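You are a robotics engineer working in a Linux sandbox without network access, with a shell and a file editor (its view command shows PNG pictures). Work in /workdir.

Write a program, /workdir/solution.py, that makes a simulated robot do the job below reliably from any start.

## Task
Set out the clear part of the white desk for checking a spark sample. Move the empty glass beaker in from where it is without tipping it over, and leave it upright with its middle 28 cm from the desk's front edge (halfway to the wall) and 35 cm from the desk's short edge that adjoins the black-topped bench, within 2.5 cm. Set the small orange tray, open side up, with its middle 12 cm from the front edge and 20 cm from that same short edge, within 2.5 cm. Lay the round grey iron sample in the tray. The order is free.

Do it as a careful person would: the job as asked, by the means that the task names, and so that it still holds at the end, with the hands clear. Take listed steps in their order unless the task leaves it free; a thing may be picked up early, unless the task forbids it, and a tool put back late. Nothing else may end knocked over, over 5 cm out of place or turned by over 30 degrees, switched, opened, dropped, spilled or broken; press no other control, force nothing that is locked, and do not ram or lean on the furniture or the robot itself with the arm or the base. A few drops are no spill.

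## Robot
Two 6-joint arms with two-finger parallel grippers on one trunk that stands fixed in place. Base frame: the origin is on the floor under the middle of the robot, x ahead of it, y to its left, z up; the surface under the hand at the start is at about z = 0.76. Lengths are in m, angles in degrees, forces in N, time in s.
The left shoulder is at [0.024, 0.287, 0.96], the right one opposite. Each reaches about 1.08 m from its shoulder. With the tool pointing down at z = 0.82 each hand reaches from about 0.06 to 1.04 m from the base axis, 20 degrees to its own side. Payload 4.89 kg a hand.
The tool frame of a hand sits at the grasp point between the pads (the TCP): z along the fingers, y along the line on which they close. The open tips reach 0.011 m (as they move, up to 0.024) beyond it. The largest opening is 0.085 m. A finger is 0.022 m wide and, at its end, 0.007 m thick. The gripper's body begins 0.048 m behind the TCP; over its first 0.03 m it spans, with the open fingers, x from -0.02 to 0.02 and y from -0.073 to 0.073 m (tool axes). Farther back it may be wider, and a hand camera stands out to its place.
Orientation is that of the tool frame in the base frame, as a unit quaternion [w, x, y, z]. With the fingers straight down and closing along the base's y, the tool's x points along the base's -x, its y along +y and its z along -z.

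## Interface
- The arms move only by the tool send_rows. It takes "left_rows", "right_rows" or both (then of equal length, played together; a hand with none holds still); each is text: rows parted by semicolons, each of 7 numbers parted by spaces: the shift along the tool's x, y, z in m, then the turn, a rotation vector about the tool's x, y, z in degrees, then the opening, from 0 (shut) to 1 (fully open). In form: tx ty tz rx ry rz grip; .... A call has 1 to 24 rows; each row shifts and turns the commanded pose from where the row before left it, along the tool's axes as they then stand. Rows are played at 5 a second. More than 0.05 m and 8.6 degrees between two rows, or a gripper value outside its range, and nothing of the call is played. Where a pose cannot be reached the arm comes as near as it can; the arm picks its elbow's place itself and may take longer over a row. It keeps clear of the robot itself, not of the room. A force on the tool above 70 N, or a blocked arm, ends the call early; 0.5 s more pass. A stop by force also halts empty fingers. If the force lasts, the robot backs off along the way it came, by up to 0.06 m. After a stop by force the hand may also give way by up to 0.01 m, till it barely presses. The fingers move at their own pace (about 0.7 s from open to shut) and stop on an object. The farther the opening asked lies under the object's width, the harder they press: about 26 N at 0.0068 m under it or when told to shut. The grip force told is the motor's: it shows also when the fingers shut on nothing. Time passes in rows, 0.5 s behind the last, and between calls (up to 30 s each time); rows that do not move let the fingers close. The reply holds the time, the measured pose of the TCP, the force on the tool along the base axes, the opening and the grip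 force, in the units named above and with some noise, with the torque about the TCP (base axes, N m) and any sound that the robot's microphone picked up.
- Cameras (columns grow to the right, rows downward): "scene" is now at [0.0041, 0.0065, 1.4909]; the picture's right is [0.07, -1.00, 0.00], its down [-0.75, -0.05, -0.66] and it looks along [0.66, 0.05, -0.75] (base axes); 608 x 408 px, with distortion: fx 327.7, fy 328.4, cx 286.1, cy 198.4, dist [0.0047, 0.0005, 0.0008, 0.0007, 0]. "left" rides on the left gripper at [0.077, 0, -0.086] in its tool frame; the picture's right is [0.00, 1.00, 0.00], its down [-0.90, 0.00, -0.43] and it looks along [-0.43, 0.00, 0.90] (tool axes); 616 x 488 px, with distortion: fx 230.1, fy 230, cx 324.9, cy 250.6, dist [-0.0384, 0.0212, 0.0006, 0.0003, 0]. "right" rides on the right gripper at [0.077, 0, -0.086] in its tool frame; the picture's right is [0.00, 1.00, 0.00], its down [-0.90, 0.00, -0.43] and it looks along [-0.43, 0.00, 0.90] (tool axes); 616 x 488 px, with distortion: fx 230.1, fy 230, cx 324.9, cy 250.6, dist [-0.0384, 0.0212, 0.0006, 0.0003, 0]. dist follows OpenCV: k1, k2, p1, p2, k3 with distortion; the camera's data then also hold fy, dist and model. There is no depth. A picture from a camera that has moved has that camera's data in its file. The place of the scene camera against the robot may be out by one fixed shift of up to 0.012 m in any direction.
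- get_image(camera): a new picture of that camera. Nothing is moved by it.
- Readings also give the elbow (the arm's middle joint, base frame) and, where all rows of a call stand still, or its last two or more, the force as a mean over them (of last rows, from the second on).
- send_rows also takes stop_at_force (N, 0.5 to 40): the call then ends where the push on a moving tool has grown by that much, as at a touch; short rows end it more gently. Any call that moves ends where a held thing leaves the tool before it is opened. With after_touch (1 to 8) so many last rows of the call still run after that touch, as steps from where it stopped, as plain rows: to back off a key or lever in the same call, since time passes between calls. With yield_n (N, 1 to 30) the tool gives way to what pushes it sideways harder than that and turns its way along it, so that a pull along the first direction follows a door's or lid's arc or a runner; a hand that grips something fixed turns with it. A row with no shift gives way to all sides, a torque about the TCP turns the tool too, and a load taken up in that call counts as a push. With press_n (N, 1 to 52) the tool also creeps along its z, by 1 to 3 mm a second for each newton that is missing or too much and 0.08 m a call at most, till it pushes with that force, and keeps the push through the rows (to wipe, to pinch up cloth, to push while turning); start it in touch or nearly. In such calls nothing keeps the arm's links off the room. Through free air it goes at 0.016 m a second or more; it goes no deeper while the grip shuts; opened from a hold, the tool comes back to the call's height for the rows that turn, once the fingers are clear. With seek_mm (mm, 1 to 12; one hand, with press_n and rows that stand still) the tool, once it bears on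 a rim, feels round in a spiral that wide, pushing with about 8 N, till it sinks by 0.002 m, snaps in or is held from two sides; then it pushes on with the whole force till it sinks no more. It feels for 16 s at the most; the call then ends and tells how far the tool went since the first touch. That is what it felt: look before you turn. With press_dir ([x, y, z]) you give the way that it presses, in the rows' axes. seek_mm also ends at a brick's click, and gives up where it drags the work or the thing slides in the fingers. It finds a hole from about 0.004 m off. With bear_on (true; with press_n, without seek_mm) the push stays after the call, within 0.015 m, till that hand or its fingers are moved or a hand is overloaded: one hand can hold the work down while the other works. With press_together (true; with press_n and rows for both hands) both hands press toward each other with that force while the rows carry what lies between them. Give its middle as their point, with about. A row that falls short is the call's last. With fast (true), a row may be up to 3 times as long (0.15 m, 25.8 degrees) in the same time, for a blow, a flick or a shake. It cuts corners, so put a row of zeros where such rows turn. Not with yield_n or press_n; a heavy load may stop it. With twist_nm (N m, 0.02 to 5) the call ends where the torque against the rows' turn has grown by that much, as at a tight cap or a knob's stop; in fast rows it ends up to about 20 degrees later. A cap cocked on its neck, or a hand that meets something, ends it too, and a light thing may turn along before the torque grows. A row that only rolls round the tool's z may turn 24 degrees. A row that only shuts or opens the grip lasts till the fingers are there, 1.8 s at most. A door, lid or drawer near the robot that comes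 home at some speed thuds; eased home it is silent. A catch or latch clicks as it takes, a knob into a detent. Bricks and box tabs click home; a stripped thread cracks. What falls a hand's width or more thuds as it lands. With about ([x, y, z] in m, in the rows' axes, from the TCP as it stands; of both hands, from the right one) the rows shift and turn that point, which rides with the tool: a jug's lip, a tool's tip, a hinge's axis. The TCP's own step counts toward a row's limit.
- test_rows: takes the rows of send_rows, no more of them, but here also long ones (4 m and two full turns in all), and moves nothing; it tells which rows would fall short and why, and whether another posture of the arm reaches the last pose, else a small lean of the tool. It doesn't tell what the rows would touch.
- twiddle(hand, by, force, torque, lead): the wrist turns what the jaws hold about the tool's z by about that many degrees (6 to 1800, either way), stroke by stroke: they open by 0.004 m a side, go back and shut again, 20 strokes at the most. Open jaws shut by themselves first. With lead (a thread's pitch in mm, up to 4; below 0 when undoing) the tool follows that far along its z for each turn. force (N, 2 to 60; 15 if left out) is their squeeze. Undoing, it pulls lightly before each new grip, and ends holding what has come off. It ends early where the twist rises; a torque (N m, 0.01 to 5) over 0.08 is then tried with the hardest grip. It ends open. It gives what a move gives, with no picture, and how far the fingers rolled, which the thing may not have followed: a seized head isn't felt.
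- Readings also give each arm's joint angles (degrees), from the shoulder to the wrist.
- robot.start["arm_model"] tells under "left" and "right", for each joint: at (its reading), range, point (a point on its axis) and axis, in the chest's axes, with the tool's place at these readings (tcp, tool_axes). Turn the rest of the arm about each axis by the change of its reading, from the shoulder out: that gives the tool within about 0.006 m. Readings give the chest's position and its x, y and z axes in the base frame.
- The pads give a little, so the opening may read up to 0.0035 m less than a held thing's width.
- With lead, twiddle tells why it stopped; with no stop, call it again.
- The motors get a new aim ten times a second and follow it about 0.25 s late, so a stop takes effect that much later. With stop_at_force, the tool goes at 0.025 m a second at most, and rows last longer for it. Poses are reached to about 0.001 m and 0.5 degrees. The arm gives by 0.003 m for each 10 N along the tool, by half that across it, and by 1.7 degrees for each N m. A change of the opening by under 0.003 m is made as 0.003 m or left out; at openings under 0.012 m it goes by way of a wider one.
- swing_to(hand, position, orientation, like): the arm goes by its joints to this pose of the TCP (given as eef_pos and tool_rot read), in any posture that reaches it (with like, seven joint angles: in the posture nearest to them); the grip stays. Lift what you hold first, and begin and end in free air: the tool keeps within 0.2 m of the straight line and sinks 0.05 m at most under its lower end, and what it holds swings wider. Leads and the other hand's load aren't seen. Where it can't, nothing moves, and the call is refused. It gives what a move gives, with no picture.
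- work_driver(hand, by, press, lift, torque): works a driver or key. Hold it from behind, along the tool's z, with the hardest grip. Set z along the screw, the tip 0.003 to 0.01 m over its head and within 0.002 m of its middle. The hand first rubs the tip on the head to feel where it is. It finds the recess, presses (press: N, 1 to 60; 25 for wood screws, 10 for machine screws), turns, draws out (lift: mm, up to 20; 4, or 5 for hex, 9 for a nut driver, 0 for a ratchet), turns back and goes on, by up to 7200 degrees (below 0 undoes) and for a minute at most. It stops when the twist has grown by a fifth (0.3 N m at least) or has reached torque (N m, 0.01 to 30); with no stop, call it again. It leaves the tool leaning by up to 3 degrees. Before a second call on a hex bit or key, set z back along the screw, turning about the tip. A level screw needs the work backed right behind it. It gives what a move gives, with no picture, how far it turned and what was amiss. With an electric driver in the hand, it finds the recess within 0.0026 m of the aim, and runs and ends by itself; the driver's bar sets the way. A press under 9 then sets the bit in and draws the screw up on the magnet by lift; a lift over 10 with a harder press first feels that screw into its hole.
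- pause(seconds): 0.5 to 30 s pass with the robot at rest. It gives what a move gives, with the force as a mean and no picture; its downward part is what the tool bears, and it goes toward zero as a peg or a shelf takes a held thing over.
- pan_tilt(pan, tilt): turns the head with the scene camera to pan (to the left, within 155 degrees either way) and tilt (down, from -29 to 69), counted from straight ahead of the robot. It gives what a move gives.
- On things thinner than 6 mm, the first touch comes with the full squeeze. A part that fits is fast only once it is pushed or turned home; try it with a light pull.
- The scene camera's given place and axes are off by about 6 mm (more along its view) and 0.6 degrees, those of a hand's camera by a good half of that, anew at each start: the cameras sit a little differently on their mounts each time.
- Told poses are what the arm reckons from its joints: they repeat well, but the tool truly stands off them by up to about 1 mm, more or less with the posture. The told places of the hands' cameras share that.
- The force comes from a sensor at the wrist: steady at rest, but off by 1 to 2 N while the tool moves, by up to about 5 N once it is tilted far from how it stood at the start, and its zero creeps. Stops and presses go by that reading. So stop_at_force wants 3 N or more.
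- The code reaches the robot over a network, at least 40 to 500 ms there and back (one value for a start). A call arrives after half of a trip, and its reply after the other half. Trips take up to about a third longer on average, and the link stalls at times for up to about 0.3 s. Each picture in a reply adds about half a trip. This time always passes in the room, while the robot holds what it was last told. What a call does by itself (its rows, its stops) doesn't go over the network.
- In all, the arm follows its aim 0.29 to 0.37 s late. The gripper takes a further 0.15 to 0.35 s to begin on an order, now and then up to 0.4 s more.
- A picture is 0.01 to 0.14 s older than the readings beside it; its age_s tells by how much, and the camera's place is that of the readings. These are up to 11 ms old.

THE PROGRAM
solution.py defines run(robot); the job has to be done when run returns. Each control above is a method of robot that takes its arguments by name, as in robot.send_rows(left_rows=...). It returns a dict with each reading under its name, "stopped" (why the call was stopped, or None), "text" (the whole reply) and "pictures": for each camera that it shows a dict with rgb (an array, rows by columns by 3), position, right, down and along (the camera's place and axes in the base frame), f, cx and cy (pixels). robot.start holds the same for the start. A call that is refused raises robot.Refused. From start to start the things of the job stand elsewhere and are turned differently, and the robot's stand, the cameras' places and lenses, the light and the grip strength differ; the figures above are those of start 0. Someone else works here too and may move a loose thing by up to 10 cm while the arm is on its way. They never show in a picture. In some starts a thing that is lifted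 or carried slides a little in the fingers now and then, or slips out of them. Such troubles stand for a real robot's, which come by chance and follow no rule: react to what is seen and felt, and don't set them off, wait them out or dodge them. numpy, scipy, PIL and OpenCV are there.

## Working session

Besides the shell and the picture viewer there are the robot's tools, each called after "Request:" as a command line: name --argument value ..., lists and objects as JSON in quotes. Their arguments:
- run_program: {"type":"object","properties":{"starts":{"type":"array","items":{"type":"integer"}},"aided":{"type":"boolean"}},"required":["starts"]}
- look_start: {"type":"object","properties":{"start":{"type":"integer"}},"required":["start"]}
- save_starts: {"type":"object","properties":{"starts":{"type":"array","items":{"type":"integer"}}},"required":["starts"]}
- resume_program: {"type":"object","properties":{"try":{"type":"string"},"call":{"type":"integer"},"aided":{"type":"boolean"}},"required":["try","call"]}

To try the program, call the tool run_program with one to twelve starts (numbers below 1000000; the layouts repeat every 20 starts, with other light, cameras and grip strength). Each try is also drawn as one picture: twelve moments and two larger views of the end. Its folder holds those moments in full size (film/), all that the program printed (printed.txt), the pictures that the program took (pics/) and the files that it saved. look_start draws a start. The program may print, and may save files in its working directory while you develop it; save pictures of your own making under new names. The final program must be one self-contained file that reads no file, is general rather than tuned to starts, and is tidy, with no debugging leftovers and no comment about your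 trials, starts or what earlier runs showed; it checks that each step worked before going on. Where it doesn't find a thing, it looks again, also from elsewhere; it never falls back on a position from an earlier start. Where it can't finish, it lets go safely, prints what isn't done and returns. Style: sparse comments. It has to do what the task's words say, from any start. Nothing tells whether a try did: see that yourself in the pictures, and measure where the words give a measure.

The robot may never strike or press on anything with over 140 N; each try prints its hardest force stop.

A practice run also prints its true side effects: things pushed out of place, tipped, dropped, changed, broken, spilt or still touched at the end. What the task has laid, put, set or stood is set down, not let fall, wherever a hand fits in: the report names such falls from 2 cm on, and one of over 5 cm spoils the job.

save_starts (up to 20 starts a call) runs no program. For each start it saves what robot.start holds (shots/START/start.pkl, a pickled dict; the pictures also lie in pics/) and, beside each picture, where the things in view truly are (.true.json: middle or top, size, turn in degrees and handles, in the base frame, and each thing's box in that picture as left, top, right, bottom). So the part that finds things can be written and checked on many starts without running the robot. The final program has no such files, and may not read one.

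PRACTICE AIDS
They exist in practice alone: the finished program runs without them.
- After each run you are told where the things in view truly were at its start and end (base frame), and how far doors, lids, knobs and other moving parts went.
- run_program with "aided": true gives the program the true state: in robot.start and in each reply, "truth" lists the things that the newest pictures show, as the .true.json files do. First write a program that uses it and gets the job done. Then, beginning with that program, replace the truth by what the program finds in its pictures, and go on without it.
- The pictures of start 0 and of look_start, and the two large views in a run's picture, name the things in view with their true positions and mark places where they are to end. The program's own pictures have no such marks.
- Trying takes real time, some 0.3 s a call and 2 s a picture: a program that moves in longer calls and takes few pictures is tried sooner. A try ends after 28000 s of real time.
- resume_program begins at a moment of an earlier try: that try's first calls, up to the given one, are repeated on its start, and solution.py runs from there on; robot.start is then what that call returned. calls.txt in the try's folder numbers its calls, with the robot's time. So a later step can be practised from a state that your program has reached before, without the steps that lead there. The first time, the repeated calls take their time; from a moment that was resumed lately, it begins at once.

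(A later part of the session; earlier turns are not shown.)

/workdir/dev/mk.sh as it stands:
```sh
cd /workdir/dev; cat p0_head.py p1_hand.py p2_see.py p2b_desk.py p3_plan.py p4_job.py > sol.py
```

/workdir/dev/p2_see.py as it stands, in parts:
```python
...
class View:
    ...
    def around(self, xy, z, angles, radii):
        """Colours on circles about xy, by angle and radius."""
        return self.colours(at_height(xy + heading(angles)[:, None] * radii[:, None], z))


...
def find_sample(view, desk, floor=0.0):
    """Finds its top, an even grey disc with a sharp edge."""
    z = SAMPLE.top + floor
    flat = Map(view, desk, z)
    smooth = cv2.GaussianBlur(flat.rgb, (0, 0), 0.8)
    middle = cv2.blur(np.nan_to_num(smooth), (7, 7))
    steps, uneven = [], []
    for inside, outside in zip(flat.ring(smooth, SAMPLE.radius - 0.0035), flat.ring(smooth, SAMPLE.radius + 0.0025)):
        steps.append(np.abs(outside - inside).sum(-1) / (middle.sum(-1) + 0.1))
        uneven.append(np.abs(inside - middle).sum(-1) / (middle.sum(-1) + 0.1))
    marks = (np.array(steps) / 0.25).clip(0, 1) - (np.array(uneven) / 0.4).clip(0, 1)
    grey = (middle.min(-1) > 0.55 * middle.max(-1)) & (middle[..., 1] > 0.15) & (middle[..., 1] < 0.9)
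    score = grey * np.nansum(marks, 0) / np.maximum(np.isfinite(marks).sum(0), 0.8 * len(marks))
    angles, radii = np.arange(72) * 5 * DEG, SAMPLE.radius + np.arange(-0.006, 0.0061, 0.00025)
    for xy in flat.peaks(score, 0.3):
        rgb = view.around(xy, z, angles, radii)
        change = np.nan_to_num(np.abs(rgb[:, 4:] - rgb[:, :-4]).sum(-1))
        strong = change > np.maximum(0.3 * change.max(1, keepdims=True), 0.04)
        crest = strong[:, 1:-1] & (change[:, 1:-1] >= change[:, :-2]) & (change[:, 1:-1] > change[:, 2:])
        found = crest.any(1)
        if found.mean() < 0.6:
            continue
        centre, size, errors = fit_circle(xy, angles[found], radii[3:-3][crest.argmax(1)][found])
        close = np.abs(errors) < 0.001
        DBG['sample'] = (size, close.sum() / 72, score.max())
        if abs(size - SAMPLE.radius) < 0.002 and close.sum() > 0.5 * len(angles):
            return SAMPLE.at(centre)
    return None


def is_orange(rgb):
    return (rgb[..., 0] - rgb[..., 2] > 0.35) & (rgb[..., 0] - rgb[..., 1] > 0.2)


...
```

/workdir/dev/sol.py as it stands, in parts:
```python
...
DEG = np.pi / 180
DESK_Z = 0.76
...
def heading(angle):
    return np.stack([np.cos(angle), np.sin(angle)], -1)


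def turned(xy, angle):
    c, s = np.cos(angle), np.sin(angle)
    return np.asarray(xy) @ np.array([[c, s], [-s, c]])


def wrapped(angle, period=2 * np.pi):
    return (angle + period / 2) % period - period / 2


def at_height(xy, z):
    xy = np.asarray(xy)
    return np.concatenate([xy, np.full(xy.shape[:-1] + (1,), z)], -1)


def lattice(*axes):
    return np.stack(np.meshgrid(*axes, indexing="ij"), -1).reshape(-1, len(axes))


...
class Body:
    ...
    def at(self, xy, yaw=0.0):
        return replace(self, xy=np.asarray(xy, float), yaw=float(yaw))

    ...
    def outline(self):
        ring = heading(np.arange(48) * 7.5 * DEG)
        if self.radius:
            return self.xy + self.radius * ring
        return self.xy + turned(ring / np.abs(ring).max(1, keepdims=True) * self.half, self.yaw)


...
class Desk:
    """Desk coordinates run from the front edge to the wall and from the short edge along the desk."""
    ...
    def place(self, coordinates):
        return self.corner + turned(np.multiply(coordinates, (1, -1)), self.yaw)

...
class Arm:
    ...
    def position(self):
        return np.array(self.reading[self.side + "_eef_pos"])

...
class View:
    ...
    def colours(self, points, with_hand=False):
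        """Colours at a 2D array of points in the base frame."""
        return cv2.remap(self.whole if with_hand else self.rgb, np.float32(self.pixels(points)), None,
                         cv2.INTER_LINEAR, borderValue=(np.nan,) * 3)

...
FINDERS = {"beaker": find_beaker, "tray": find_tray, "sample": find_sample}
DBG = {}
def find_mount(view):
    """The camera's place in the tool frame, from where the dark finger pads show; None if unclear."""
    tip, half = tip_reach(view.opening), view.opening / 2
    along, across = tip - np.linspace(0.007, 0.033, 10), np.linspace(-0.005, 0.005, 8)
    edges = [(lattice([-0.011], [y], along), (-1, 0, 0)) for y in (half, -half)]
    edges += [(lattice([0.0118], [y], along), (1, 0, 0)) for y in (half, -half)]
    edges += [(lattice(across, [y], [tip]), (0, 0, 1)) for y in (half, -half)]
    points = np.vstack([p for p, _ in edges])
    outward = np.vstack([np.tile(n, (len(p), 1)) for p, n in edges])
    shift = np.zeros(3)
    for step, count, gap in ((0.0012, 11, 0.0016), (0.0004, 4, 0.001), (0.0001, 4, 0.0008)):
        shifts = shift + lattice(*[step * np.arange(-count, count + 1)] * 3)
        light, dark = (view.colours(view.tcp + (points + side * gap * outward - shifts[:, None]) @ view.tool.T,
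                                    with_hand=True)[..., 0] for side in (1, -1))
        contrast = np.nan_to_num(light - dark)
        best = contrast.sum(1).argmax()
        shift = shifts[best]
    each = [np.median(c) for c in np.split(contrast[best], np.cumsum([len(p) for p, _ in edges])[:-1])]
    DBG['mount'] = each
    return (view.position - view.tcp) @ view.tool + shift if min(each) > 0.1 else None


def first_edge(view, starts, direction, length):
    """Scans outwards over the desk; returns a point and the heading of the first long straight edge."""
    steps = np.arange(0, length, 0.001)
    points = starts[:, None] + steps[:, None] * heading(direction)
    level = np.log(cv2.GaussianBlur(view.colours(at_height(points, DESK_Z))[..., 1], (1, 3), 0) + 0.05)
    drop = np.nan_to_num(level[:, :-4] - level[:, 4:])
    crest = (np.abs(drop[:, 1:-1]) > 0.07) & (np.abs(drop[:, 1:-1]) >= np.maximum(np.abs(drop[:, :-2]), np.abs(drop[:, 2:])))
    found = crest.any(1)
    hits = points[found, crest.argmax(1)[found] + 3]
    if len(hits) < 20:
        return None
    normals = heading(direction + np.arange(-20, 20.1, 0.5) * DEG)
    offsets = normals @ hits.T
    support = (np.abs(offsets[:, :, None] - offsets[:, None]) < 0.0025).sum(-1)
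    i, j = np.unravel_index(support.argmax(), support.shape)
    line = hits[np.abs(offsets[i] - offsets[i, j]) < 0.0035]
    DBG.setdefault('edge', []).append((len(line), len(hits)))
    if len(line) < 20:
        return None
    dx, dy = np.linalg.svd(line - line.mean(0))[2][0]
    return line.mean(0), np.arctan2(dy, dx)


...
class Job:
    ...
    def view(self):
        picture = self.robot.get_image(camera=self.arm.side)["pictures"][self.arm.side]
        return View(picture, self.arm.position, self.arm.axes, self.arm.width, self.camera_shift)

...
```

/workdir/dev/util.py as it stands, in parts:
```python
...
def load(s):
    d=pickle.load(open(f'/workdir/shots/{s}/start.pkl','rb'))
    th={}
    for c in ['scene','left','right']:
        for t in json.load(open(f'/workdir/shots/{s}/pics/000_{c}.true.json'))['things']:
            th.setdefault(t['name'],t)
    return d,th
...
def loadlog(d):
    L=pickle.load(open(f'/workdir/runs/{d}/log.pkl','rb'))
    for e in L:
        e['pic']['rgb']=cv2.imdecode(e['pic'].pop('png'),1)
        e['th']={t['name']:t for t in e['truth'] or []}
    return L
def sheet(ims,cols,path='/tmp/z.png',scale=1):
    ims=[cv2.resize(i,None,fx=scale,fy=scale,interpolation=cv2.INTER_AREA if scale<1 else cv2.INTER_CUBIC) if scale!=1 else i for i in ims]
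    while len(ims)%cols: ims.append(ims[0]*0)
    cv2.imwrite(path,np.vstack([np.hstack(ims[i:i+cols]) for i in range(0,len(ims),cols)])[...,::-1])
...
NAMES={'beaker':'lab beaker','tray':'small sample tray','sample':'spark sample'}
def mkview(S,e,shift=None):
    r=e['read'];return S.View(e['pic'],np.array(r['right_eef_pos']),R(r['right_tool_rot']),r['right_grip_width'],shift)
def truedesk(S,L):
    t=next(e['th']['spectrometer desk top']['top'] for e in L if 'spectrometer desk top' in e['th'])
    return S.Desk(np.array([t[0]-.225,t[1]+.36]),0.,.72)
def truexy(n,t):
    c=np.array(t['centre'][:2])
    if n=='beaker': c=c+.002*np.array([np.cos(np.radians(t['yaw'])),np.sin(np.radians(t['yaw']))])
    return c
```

View /tmp/z.png

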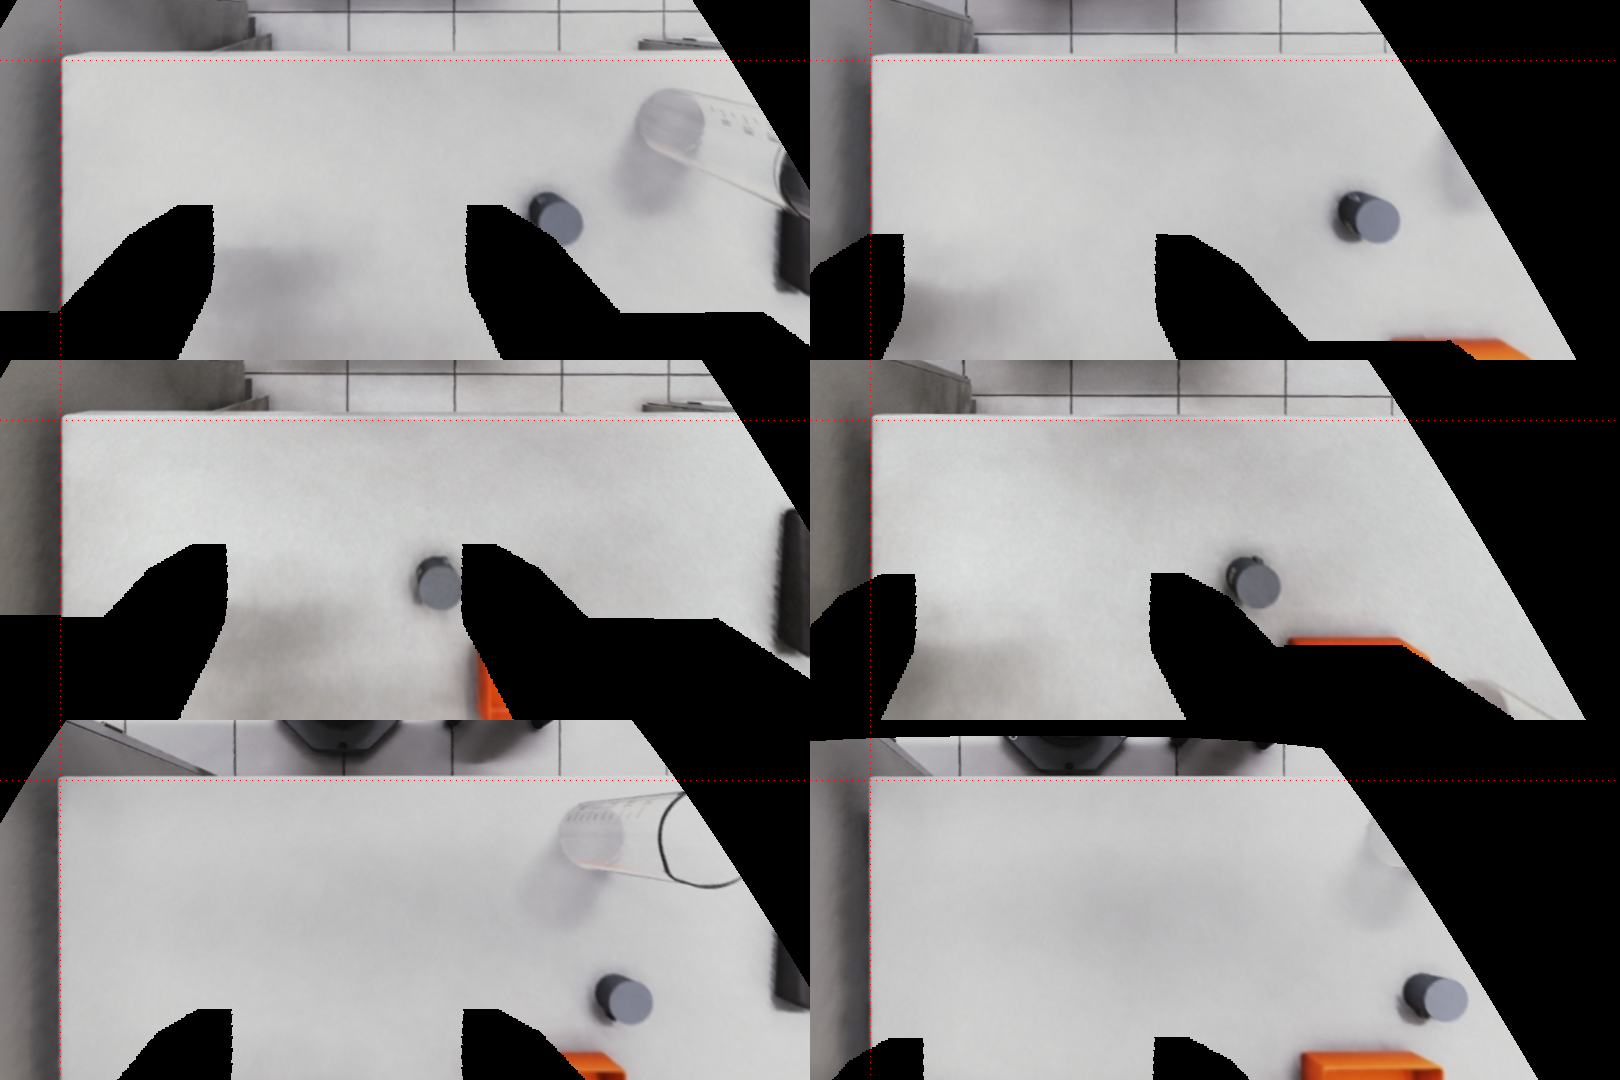

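```bash
cd /workdir/dev; python - <<'E'
s=open('p2b_desk.py').read()
i=s.index('def first_edge')
s=s[:i]+'''def first_edge(view, starts, direction, length, spread):
    """Scans outwards over the desk; returns a point and the normal's heading of the straight edge met."""
    steps = np.arange(0, length, 0.001)
    points = starts[:, None] + steps[:, None] * heading(direction)
    level = np.log(cv2.GaussianBlur(view.colours(at_height(points, DESK_Z))[..., 1], (1, 3), 0) + 0.05)
    drop = np.nan_to_num(level[:, :-4] - level[:, 4:])
    crest = (drop[:, 1:-1] > 0.1) & (drop[:, 1:-1] >= np.maximum(drop[:, :-2], drop[:, 2:]))
    found = crest.any(1)
    hits = points[found, crest.argmax(1)[found] + 3]
    if len(hits) < 25:
        return None
    offsets = heading(direction + np.linspace(-spread, spread, 61)) @ hits.T
    support = (np.abs(offsets[:, :, None] - offsets[:, None]) < 0.0015).sum(-1)
    i, j = np.unravel_index(support.argmax(), support.shape)
    line = hits[np.abs(offsets[i] - offsets[i, j]) < 0.002]
    DBG.setdefault('edge', []).append((len(line), len(hits)))
    if len(line) < 25:
        return None
    dx, dy = np.linalg.svd(line - line.mean(0))[2][1]
    return line.mean(0), direction + wrapped(np.arctan2(dy, dx) - direction, np.pi)


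def find_desk(view):
    """Finds the short edge, then the front edge near the corner, where the bench lies behind it."""
    x, y = view.position[:2]
    side = first_edge(view, lattice(x + np.arange(0, 0.3, 0.002), [y]), np.pi / 2, 0.5, 15 * DEG)
    if side is None:
        return None
    yaw = side[1] - np.pi / 2
    band = side[0] + turned(lattice([0.02], -np.arange(0.01, 0.13, 0.002)), yaw)
    front = first_edge(view, band, yaw + np.pi, 0.35, 3 * DEG)
    if front is None:
        return None
    return Desk(side[0] + (front[0] - side[0]) @ heading(yaw) * heading(yaw), yaw)


def find_clear_length(view, desk):
    """How far from the short edge the first large dark thing begins, or None."""
    depths, lengths = np.arange(0.05, 0.33, 0.002), np.arange(0.1, 1.2, 0.002)
    grid = np.stack(np.meshgrid(depths, lengths, indexing="ij"), -1)
    dark = np.uint8(view.colours(at_height(desk.place(grid), DESK_Z + 0.01)).max(-1) < 0.55)
    dark = cv2.morphologyEx(dark, cv2.MORPH_CLOSE, np.ones((5, 5), np.uint8))
    dark = cv2.morphologyEx(dark, cv2.MORPH_OPEN, np.ones((37, 21), np.uint8), borderValue=0)
    return lengths[dark.any(0).argmax()] if dark.any() else None
'''
s=s.replace('lattice([-0.011], [y], along)','lattice([-0.0097], [y], along)').replace('lattice([0.0118], [y], along)','lattice([0.0131], [y], along)')
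open('p2b_desk.py','w').write(s)
s=open('t_acc.py').read()
s=s.replace("    print()\n","    print([S.find_clear_length(mkview(S,e,m),desk) for e in L[:3]])\n")
open('t_acc.py','w').write(s)
E
sh mk.sh; python t_acc.py '00[67]_*' 2>&1 | tail -30
cat > t_all.py <<'E'
from util import *
import sol as S,sys
from multiprocessing import Pool
def one(d):
    out=[]
    L=loadlog(d);desk=truedesk(S,L)
    m=next(m for m in (S.find_mount(mkview(S,e)) for e in L[:4]) if m is not None)
    for e in L:
        v=mkview(S,e,m)
        for n,f in S.FINDERS.items():
            if e['holding']==n: continue
            t=e['th'].get(NAMES[n]);S.DBG.clear();b=f(v,desk)
            if b is None:
                if t:
                    ring=S.at_height(getattr(S,n.upper()).at(t['centre'][:2],np.radians(t['yaw'])).outline(),t['foot_top_z'][1])
                    vis=np.isfinite(v.colours(ring[None])[0,:,0]).mean()
                    out.append((d,e['n'],n,'miss',vis,v.tcp[2],e['holding'],S.DBG.get(n,())[:3]))
            else:
                err=np.linalg.norm(b.xy-truexy(n,t)) if t else 1
                out.append((d,e['n'],n,'ok' if err<.008 else 'FALSE',err,v.tcp[2],e['holding'],S.DBG.get(n,())[:6 if n=='sample' else 3]))
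    return out
if __name__=='__main__':
    cv2.setNumThreads(1)
    ds=sorted(os.path.basename(x) for p in sys.argv[1:] for x in glob.glob('../runs/'+p))
    r=sum(Pool(4).map(one,ds),[])
    pickle.dump(r,open('/tmp/all.pkl','wb'))
    for n in S.FINDERS:
        ok=[x[4] for x in r if x[2]==n and x[3]=='ok']
        print(n,'ok',len(ok),'err mean %.1f max %.1f'%(np.mean(ok)*1e3,np.max(ok)*1e3))
        for x in r:
            if x[2]==n and (x[3]=='FALSE' or x[3]=='miss' and x[4]>.75): print('  ',x[0],x[1],x[3],'%.3f z%.3f'%x[4:6],x[6] or '',np.round(x[7],3))
E
nproc; time python t_all.py '00[67]_*'
```

```text
006_start0 [[1.3, 0.1, -2.3], [1.4, 0.2, -2.3], [1.3, 0.5, -2.0]] 0.28 ([-5.7, -3.8], 0.2) [(138, 138), (60, 60)] ([-4.8, -3.2], 0.2) [(114, 150), (60, 60)] [np.float64(0.7100000000000005), None, np.float64(0.7120000000000005)]
006_start1 [[-0.5, 2.0, 0.8], [-0.4, 1.9, 0.9], [-0.4, 1.9, 0.9]] 0.3 ([-4.6, 2.2], -0.3) [(136, 137), (60, 60)] ([-5.1, 1.6], -0.3) [(116, 150), (60, 60)] [np.float64(0.7080000000000005), None, np.float64(0.7060000000000005)]
007_start13 [[0.2, 3.2, -7.2], None, [0.1, 3.7, -7.4]] 0.24 ([-5.4, 2.4], -0.4) [(128, 139), (60, 60)] ([-4.9, 1.6], -0.3) [(96, 136), (60, 60)] [None, None, np.float64(0.7080000000000005)]
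007_start17 [[-3.6, 1.2, -4.3], [-3.5, 1.2, -4.1], [-3.1, 1.5, -4.1]] 0.24 ([-10.3, -0.8], -0.1) [(103, 125), (60, 60)] ([-7.4, -1.3], 0.2) [(83, 128), (60, 60)] [np.float64(0.7020000000000005), None, np.float64(0.7080000000000005)]
007_start2 [[0.1, -0.3, 5.3], None, [0.0, -0.1, 5.2]] 0.27 ([-9.8, -1.0], -0.1) [(126, 148), (58, 60)] ([-7.8, -0.6], -0.1) [(91, 150), (60, 60)] [np.float64(0.7040000000000005), None, np.float64(0.7080000000000005)]
007_start3 [[-1.9, 0.3, -0.9], [-1.9, 0.2, -1.0], [-1.8, 0.7, -1.0]] 0.23 ([-2.4, -1.4], -0.3) [(134, 134), (60, 60)] ([-2.9, -1.0], -0.4) [(109, 147), (60, 60)] [np.float64(0.7100000000000005), None, np.float64(0.7100000000000005)]
007_start4 [[0.5, -0.5, -0.5], [0.6, -0.4, -0.7], [0.5, 0.0, -0.8]] 0.28 ([-6.9, 2.7], -0.9) [(130, 131), (58, 58)] ([-7.1, 1.3], -0.6) [(114, 150), (60, 60)] [np.float64(0.7000000000000005), None, np.float64(0.7080000000000005)]
007_start5 [[2.4, -1.5, -1.1], [2.4, -1.5, -1.4], [2.5, -1.1, -1.2]] 0.34 ([-3.8, 1.0], 0.6) [(144, 145), (60, 60)] ([-3.5, -0.1], 0.3) [(117, 150), (60, 60)] [np.float64(0.7060000000000005), None, np.float64(0.7100000000000005)]
007_start7 [[2.1, 0.2, -3.6], None, [2.1, 0.8, -3.6]] 0.28 ([-3.9, -3.0], 0.1) [(140, 144), (60, 60)] ([-4.0, -1.9], 0.0) [(98, 144), (60, 60)] [None, None, np.float64(0.7100000000000005)]
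007_start9 [[-1.0, 1.1, -1.9], [-1.0, 1.0, -1.9], [-0.9, 1.7, -2.0]] 0.24 ([-7.6, -1.3], -0.1) [(134, 134), (50, 50)] ([-6.7, -1.5], -0.0) [(112, 141), (60, 60)] [np.float64(0.7060000000000005), None, np.float64(0.7120000000000005)]
('tray', np.True_) 15 [ 0.06 -0.01 -0.42] [0.73 0.6  0.18] [1.67 0.95 0.77]
('tray', np.False_) 11 [-0.58 -0.04 -0.29] [0.58 0.39 0.28] [1.25 0.82 1.02]
('beaker', np.True_) 10 [-0.36 -0.15 34.65] [0.87 0.44 0.17] [ 1.66  0.83 34.96]
('beaker', np.False_) 10 [-0.47 -0.19 34.7 ] [0.74 0.68 0.17] [ 1.68  1.31 35.03]
('sample', np.True_) 12 [ 0.33 -0.2  21.06] [1.09 0.67 0.14] [ 2.8   1.4  21.34]
('sample', np.False_) 11 [ 0.06 -0.16 20.99] [0.68 0.47 0.09] [ 1.25  0.85 21.1 ]
2
beaker ok 54 err mean 1.7 max 4.8
tray ok 89 err mean 2.2 max 6.0
   006_start0 80 miss 0.771 z0.829 sample [0.75  0.556 0.08 ]
   006_start1 33 miss 1.000 z0.965  [1.    0.771 2.195]
   007_start2 54 miss 0.792 z0.827 sample [0.792 0.526 0.253]
   007_start4 9 miss 0.812 z0.965  [0.812 0.59  0.882]
   007_start4 25 miss 0.812 z0.964  [0.812 0.59  0.817]
   007_start4 29 miss 0.771 z0.824  [0.688 0.424 0.244]
   007_start5 52 miss 0.812 z0.826 sample [0.75  0.528 0.074]
   007_start9 53 miss 0.792 z0.827 sample [0.771 0.595 0.19 ]
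sample ok 123 err mean 1.8 max 6.8
   006_start0 40 FALSE 0.155 z0.906  [0.021 0.528 0.493]
   006_start0 45 FALSE 0.157 z0.823  [0.02  0.542 0.488]
   006_start1 57 miss 1.000 z0.786  [0.02  0.222 0.395]
   007_start4 56 miss 1.000 z0.786  [0.019 0.333 0.415]
   007_start7 49 miss 1.000 z0.786  [0.017 0.458 0.326]
   007_start9 49 miss 1.000 z0.785  [0.019 0.389 0.39 ]
real	1m4.120s
user	1m58.066s
sys	0m6.849s
```

```bash
cd /workdir/dev; cat > show.py <<'E'
from util import *
import sol as S,sys
ims=[]
for a in sys.argv[1:]:
    d,ns=a.split(':');d=os.path.basename(glob.glob('../runs/'+d)[0])
    L=loadlog(d)
    for n in ns.split(','):
        e=next(e for e in L if e['n']==int(n));im=e['pic']['rgb'].copy()
        cv2.putText(im,f'{d} {n}',(5,18),0,.55,(0,0,255),1);ims.append(im)
sheet(ims,3,scale=.85)
E
python show.py 007_start4:9,29,56 006_start1:33 006_start0:40,45,80 007_start2:54 007_start7:49
```

```text
(no output)
```

View /tmp/z.png

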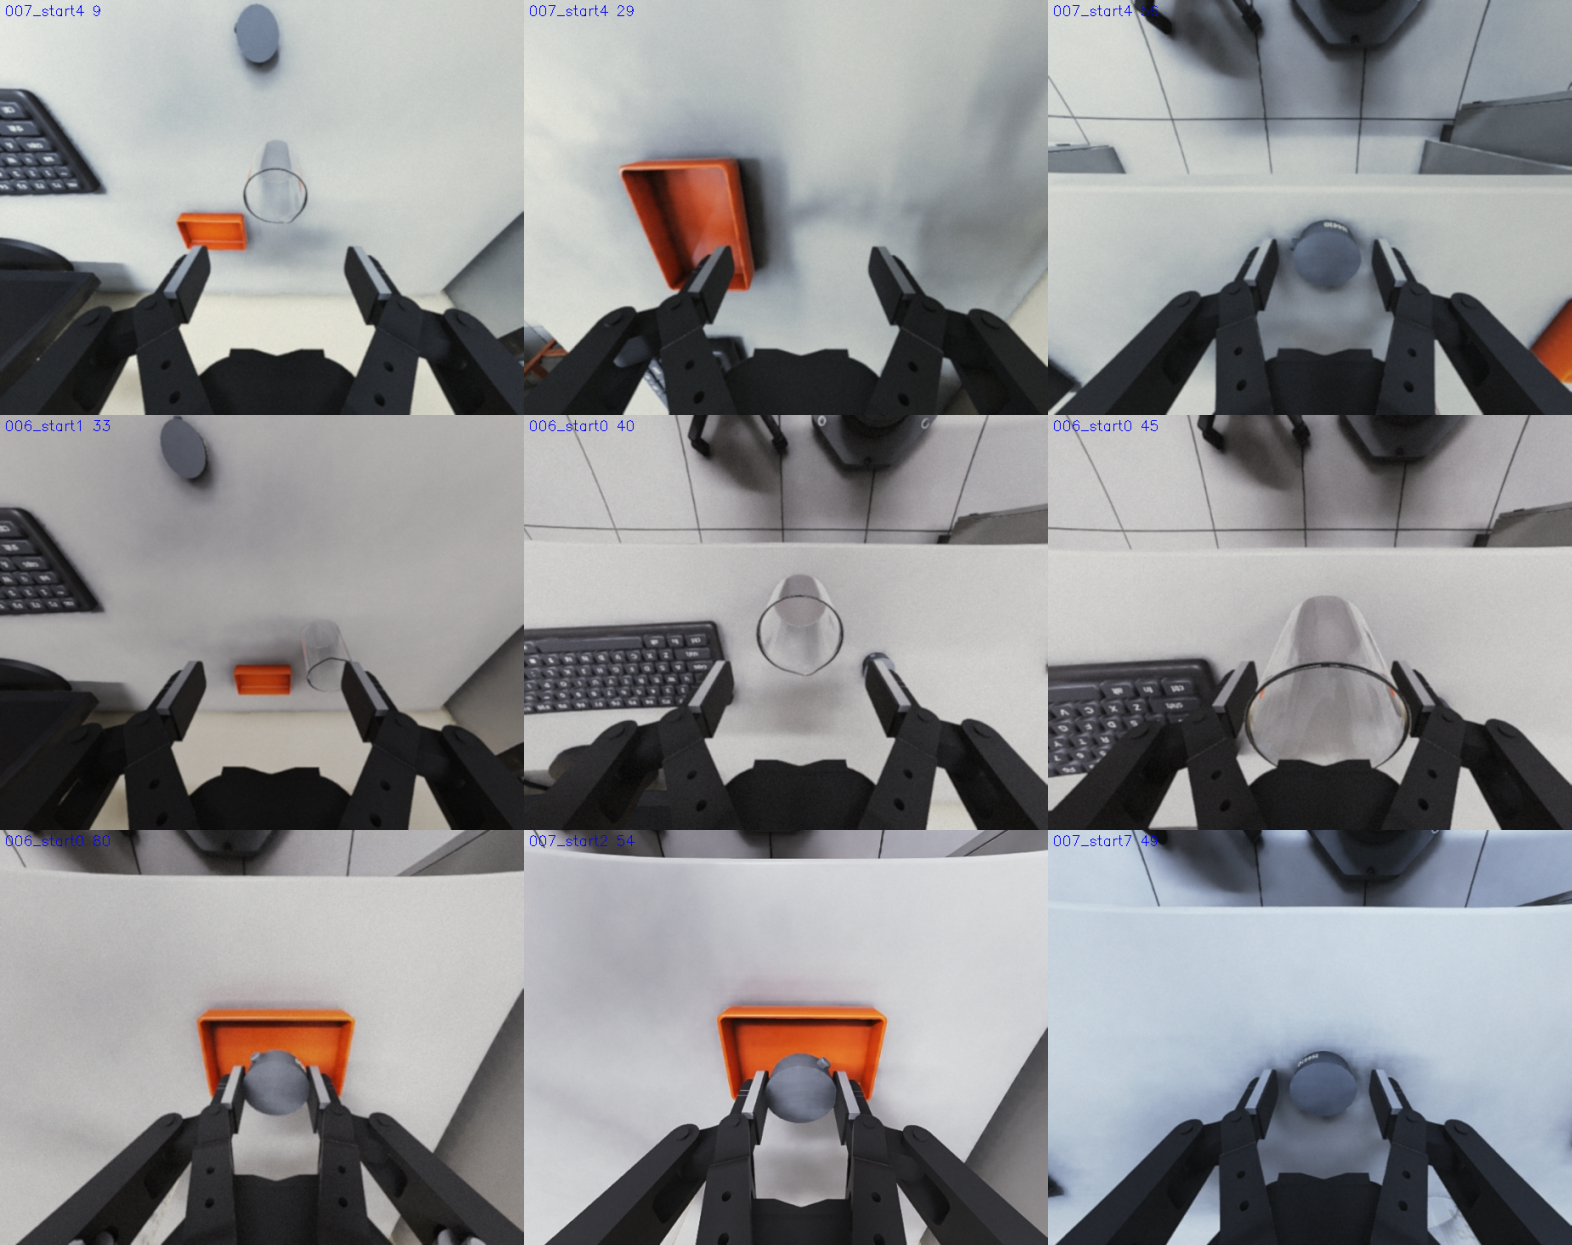

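```bash
cd /workdir/dev; python - <<'E'
s=open('p2_see.py').read()
s=s.replace("DBG['sample'] = (size, close.sum() / 72, score.max())","DBG['sample'] = (size, close.sum() / 72, score.max(), *np.nanmedian(view.around(centre, z, angles, np.arange(0.002, 0.016, 0.002)).reshape(-1, 3), 0))")
s=s.replace("    return (rgb[..., 0] - rgb[..., 2] > 0.35) & (rgb[..., 0] - rgb[..., 1] > 0.2)","    red, green, blue = np.moveaxis(rgb, -1, 0)\n    return (red > 0.2) & (green < 0.78 * red) & (blue < 0.58 * red)")
open('p2_see.py','w').write(s)
E
sh mk.sh; python t_all.py '00[67]_*'; python - <<'E'
import pickle,numpy as np
r=pickle.load(open('/tmp/all.pkl','rb'))
a=np.array([x[7] for x in r if x[2]=='sample' and x[3]=='ok'])
print(np.percentile(a,[0,2,10,50,90,98,100],axis=0).round(3))
print(np.percentile(a[:,5]/a[:,3],[0,2,10,50,90,98,100],axis=0).round(3))
a=np.array([x[7] for x in r if x[2]=='tray' and x[3]=='ok'])
print(np.percentile(a,[0,2,10,50,90,98,100],axis=0).round(3))
E
```

```text
beaker ok 54 err mean 1.7 max 4.8
tray ok 98 err mean 1.9 max 5.8
   007_start4 9 miss 0.812 z0.965  [0.812 0.59  0.964]
   007_start4 25 miss 0.812 z0.964  [0.812 0.59  0.892]
   007_start4 32 miss 1.000 z0.965  [1.    0.625 2.45 ]
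sample ok 123 err mean 1.8 max 6.8
   006_start0 40 FALSE 0.155 z0.906  [0.021 0.528 0.493 0.685 0.662 0.685]
   006_start0 45 FALSE 0.157 z0.823  [0.02  0.542 0.488 0.746 0.722 0.744]
   006_start1 57 miss 1.000 z0.786  [0.02  0.222 0.395]
   007_start4 56 miss 1.000 z0.786  [0.019 0.333 0.415]
   007_start7 49 miss 1.000 z0.786  [0.017 0.458 0.326]
   007_start9 49 miss 1.000 z0.785  [0.019 0.389 0.39 ]
[[0.02  0.542 0.389 0.282 0.288 0.324]
 [0.02  0.667 0.436 0.336 0.343 0.375]
 [0.021 0.767 0.561 0.389 0.406 0.454]
 [0.021 0.944 0.807 0.534 0.559 0.639]
 [0.021 0.986 0.931 0.664 0.696 0.788]
 [0.021 1.    0.951 0.741 0.764 0.846]
 [0.022 1.    0.966 0.763 0.78  0.871]]
[1.084 1.086 1.094 1.177 1.286 1.3   1.314]
[[0.562 0.735 0.087]
 [0.562 0.803 0.154]
 [0.667 0.833 0.218]
 [0.958 0.977 0.465]
 [1.    1.    0.973]
 [1.    1.    1.365]
 [1.    1.    1.664]]
```

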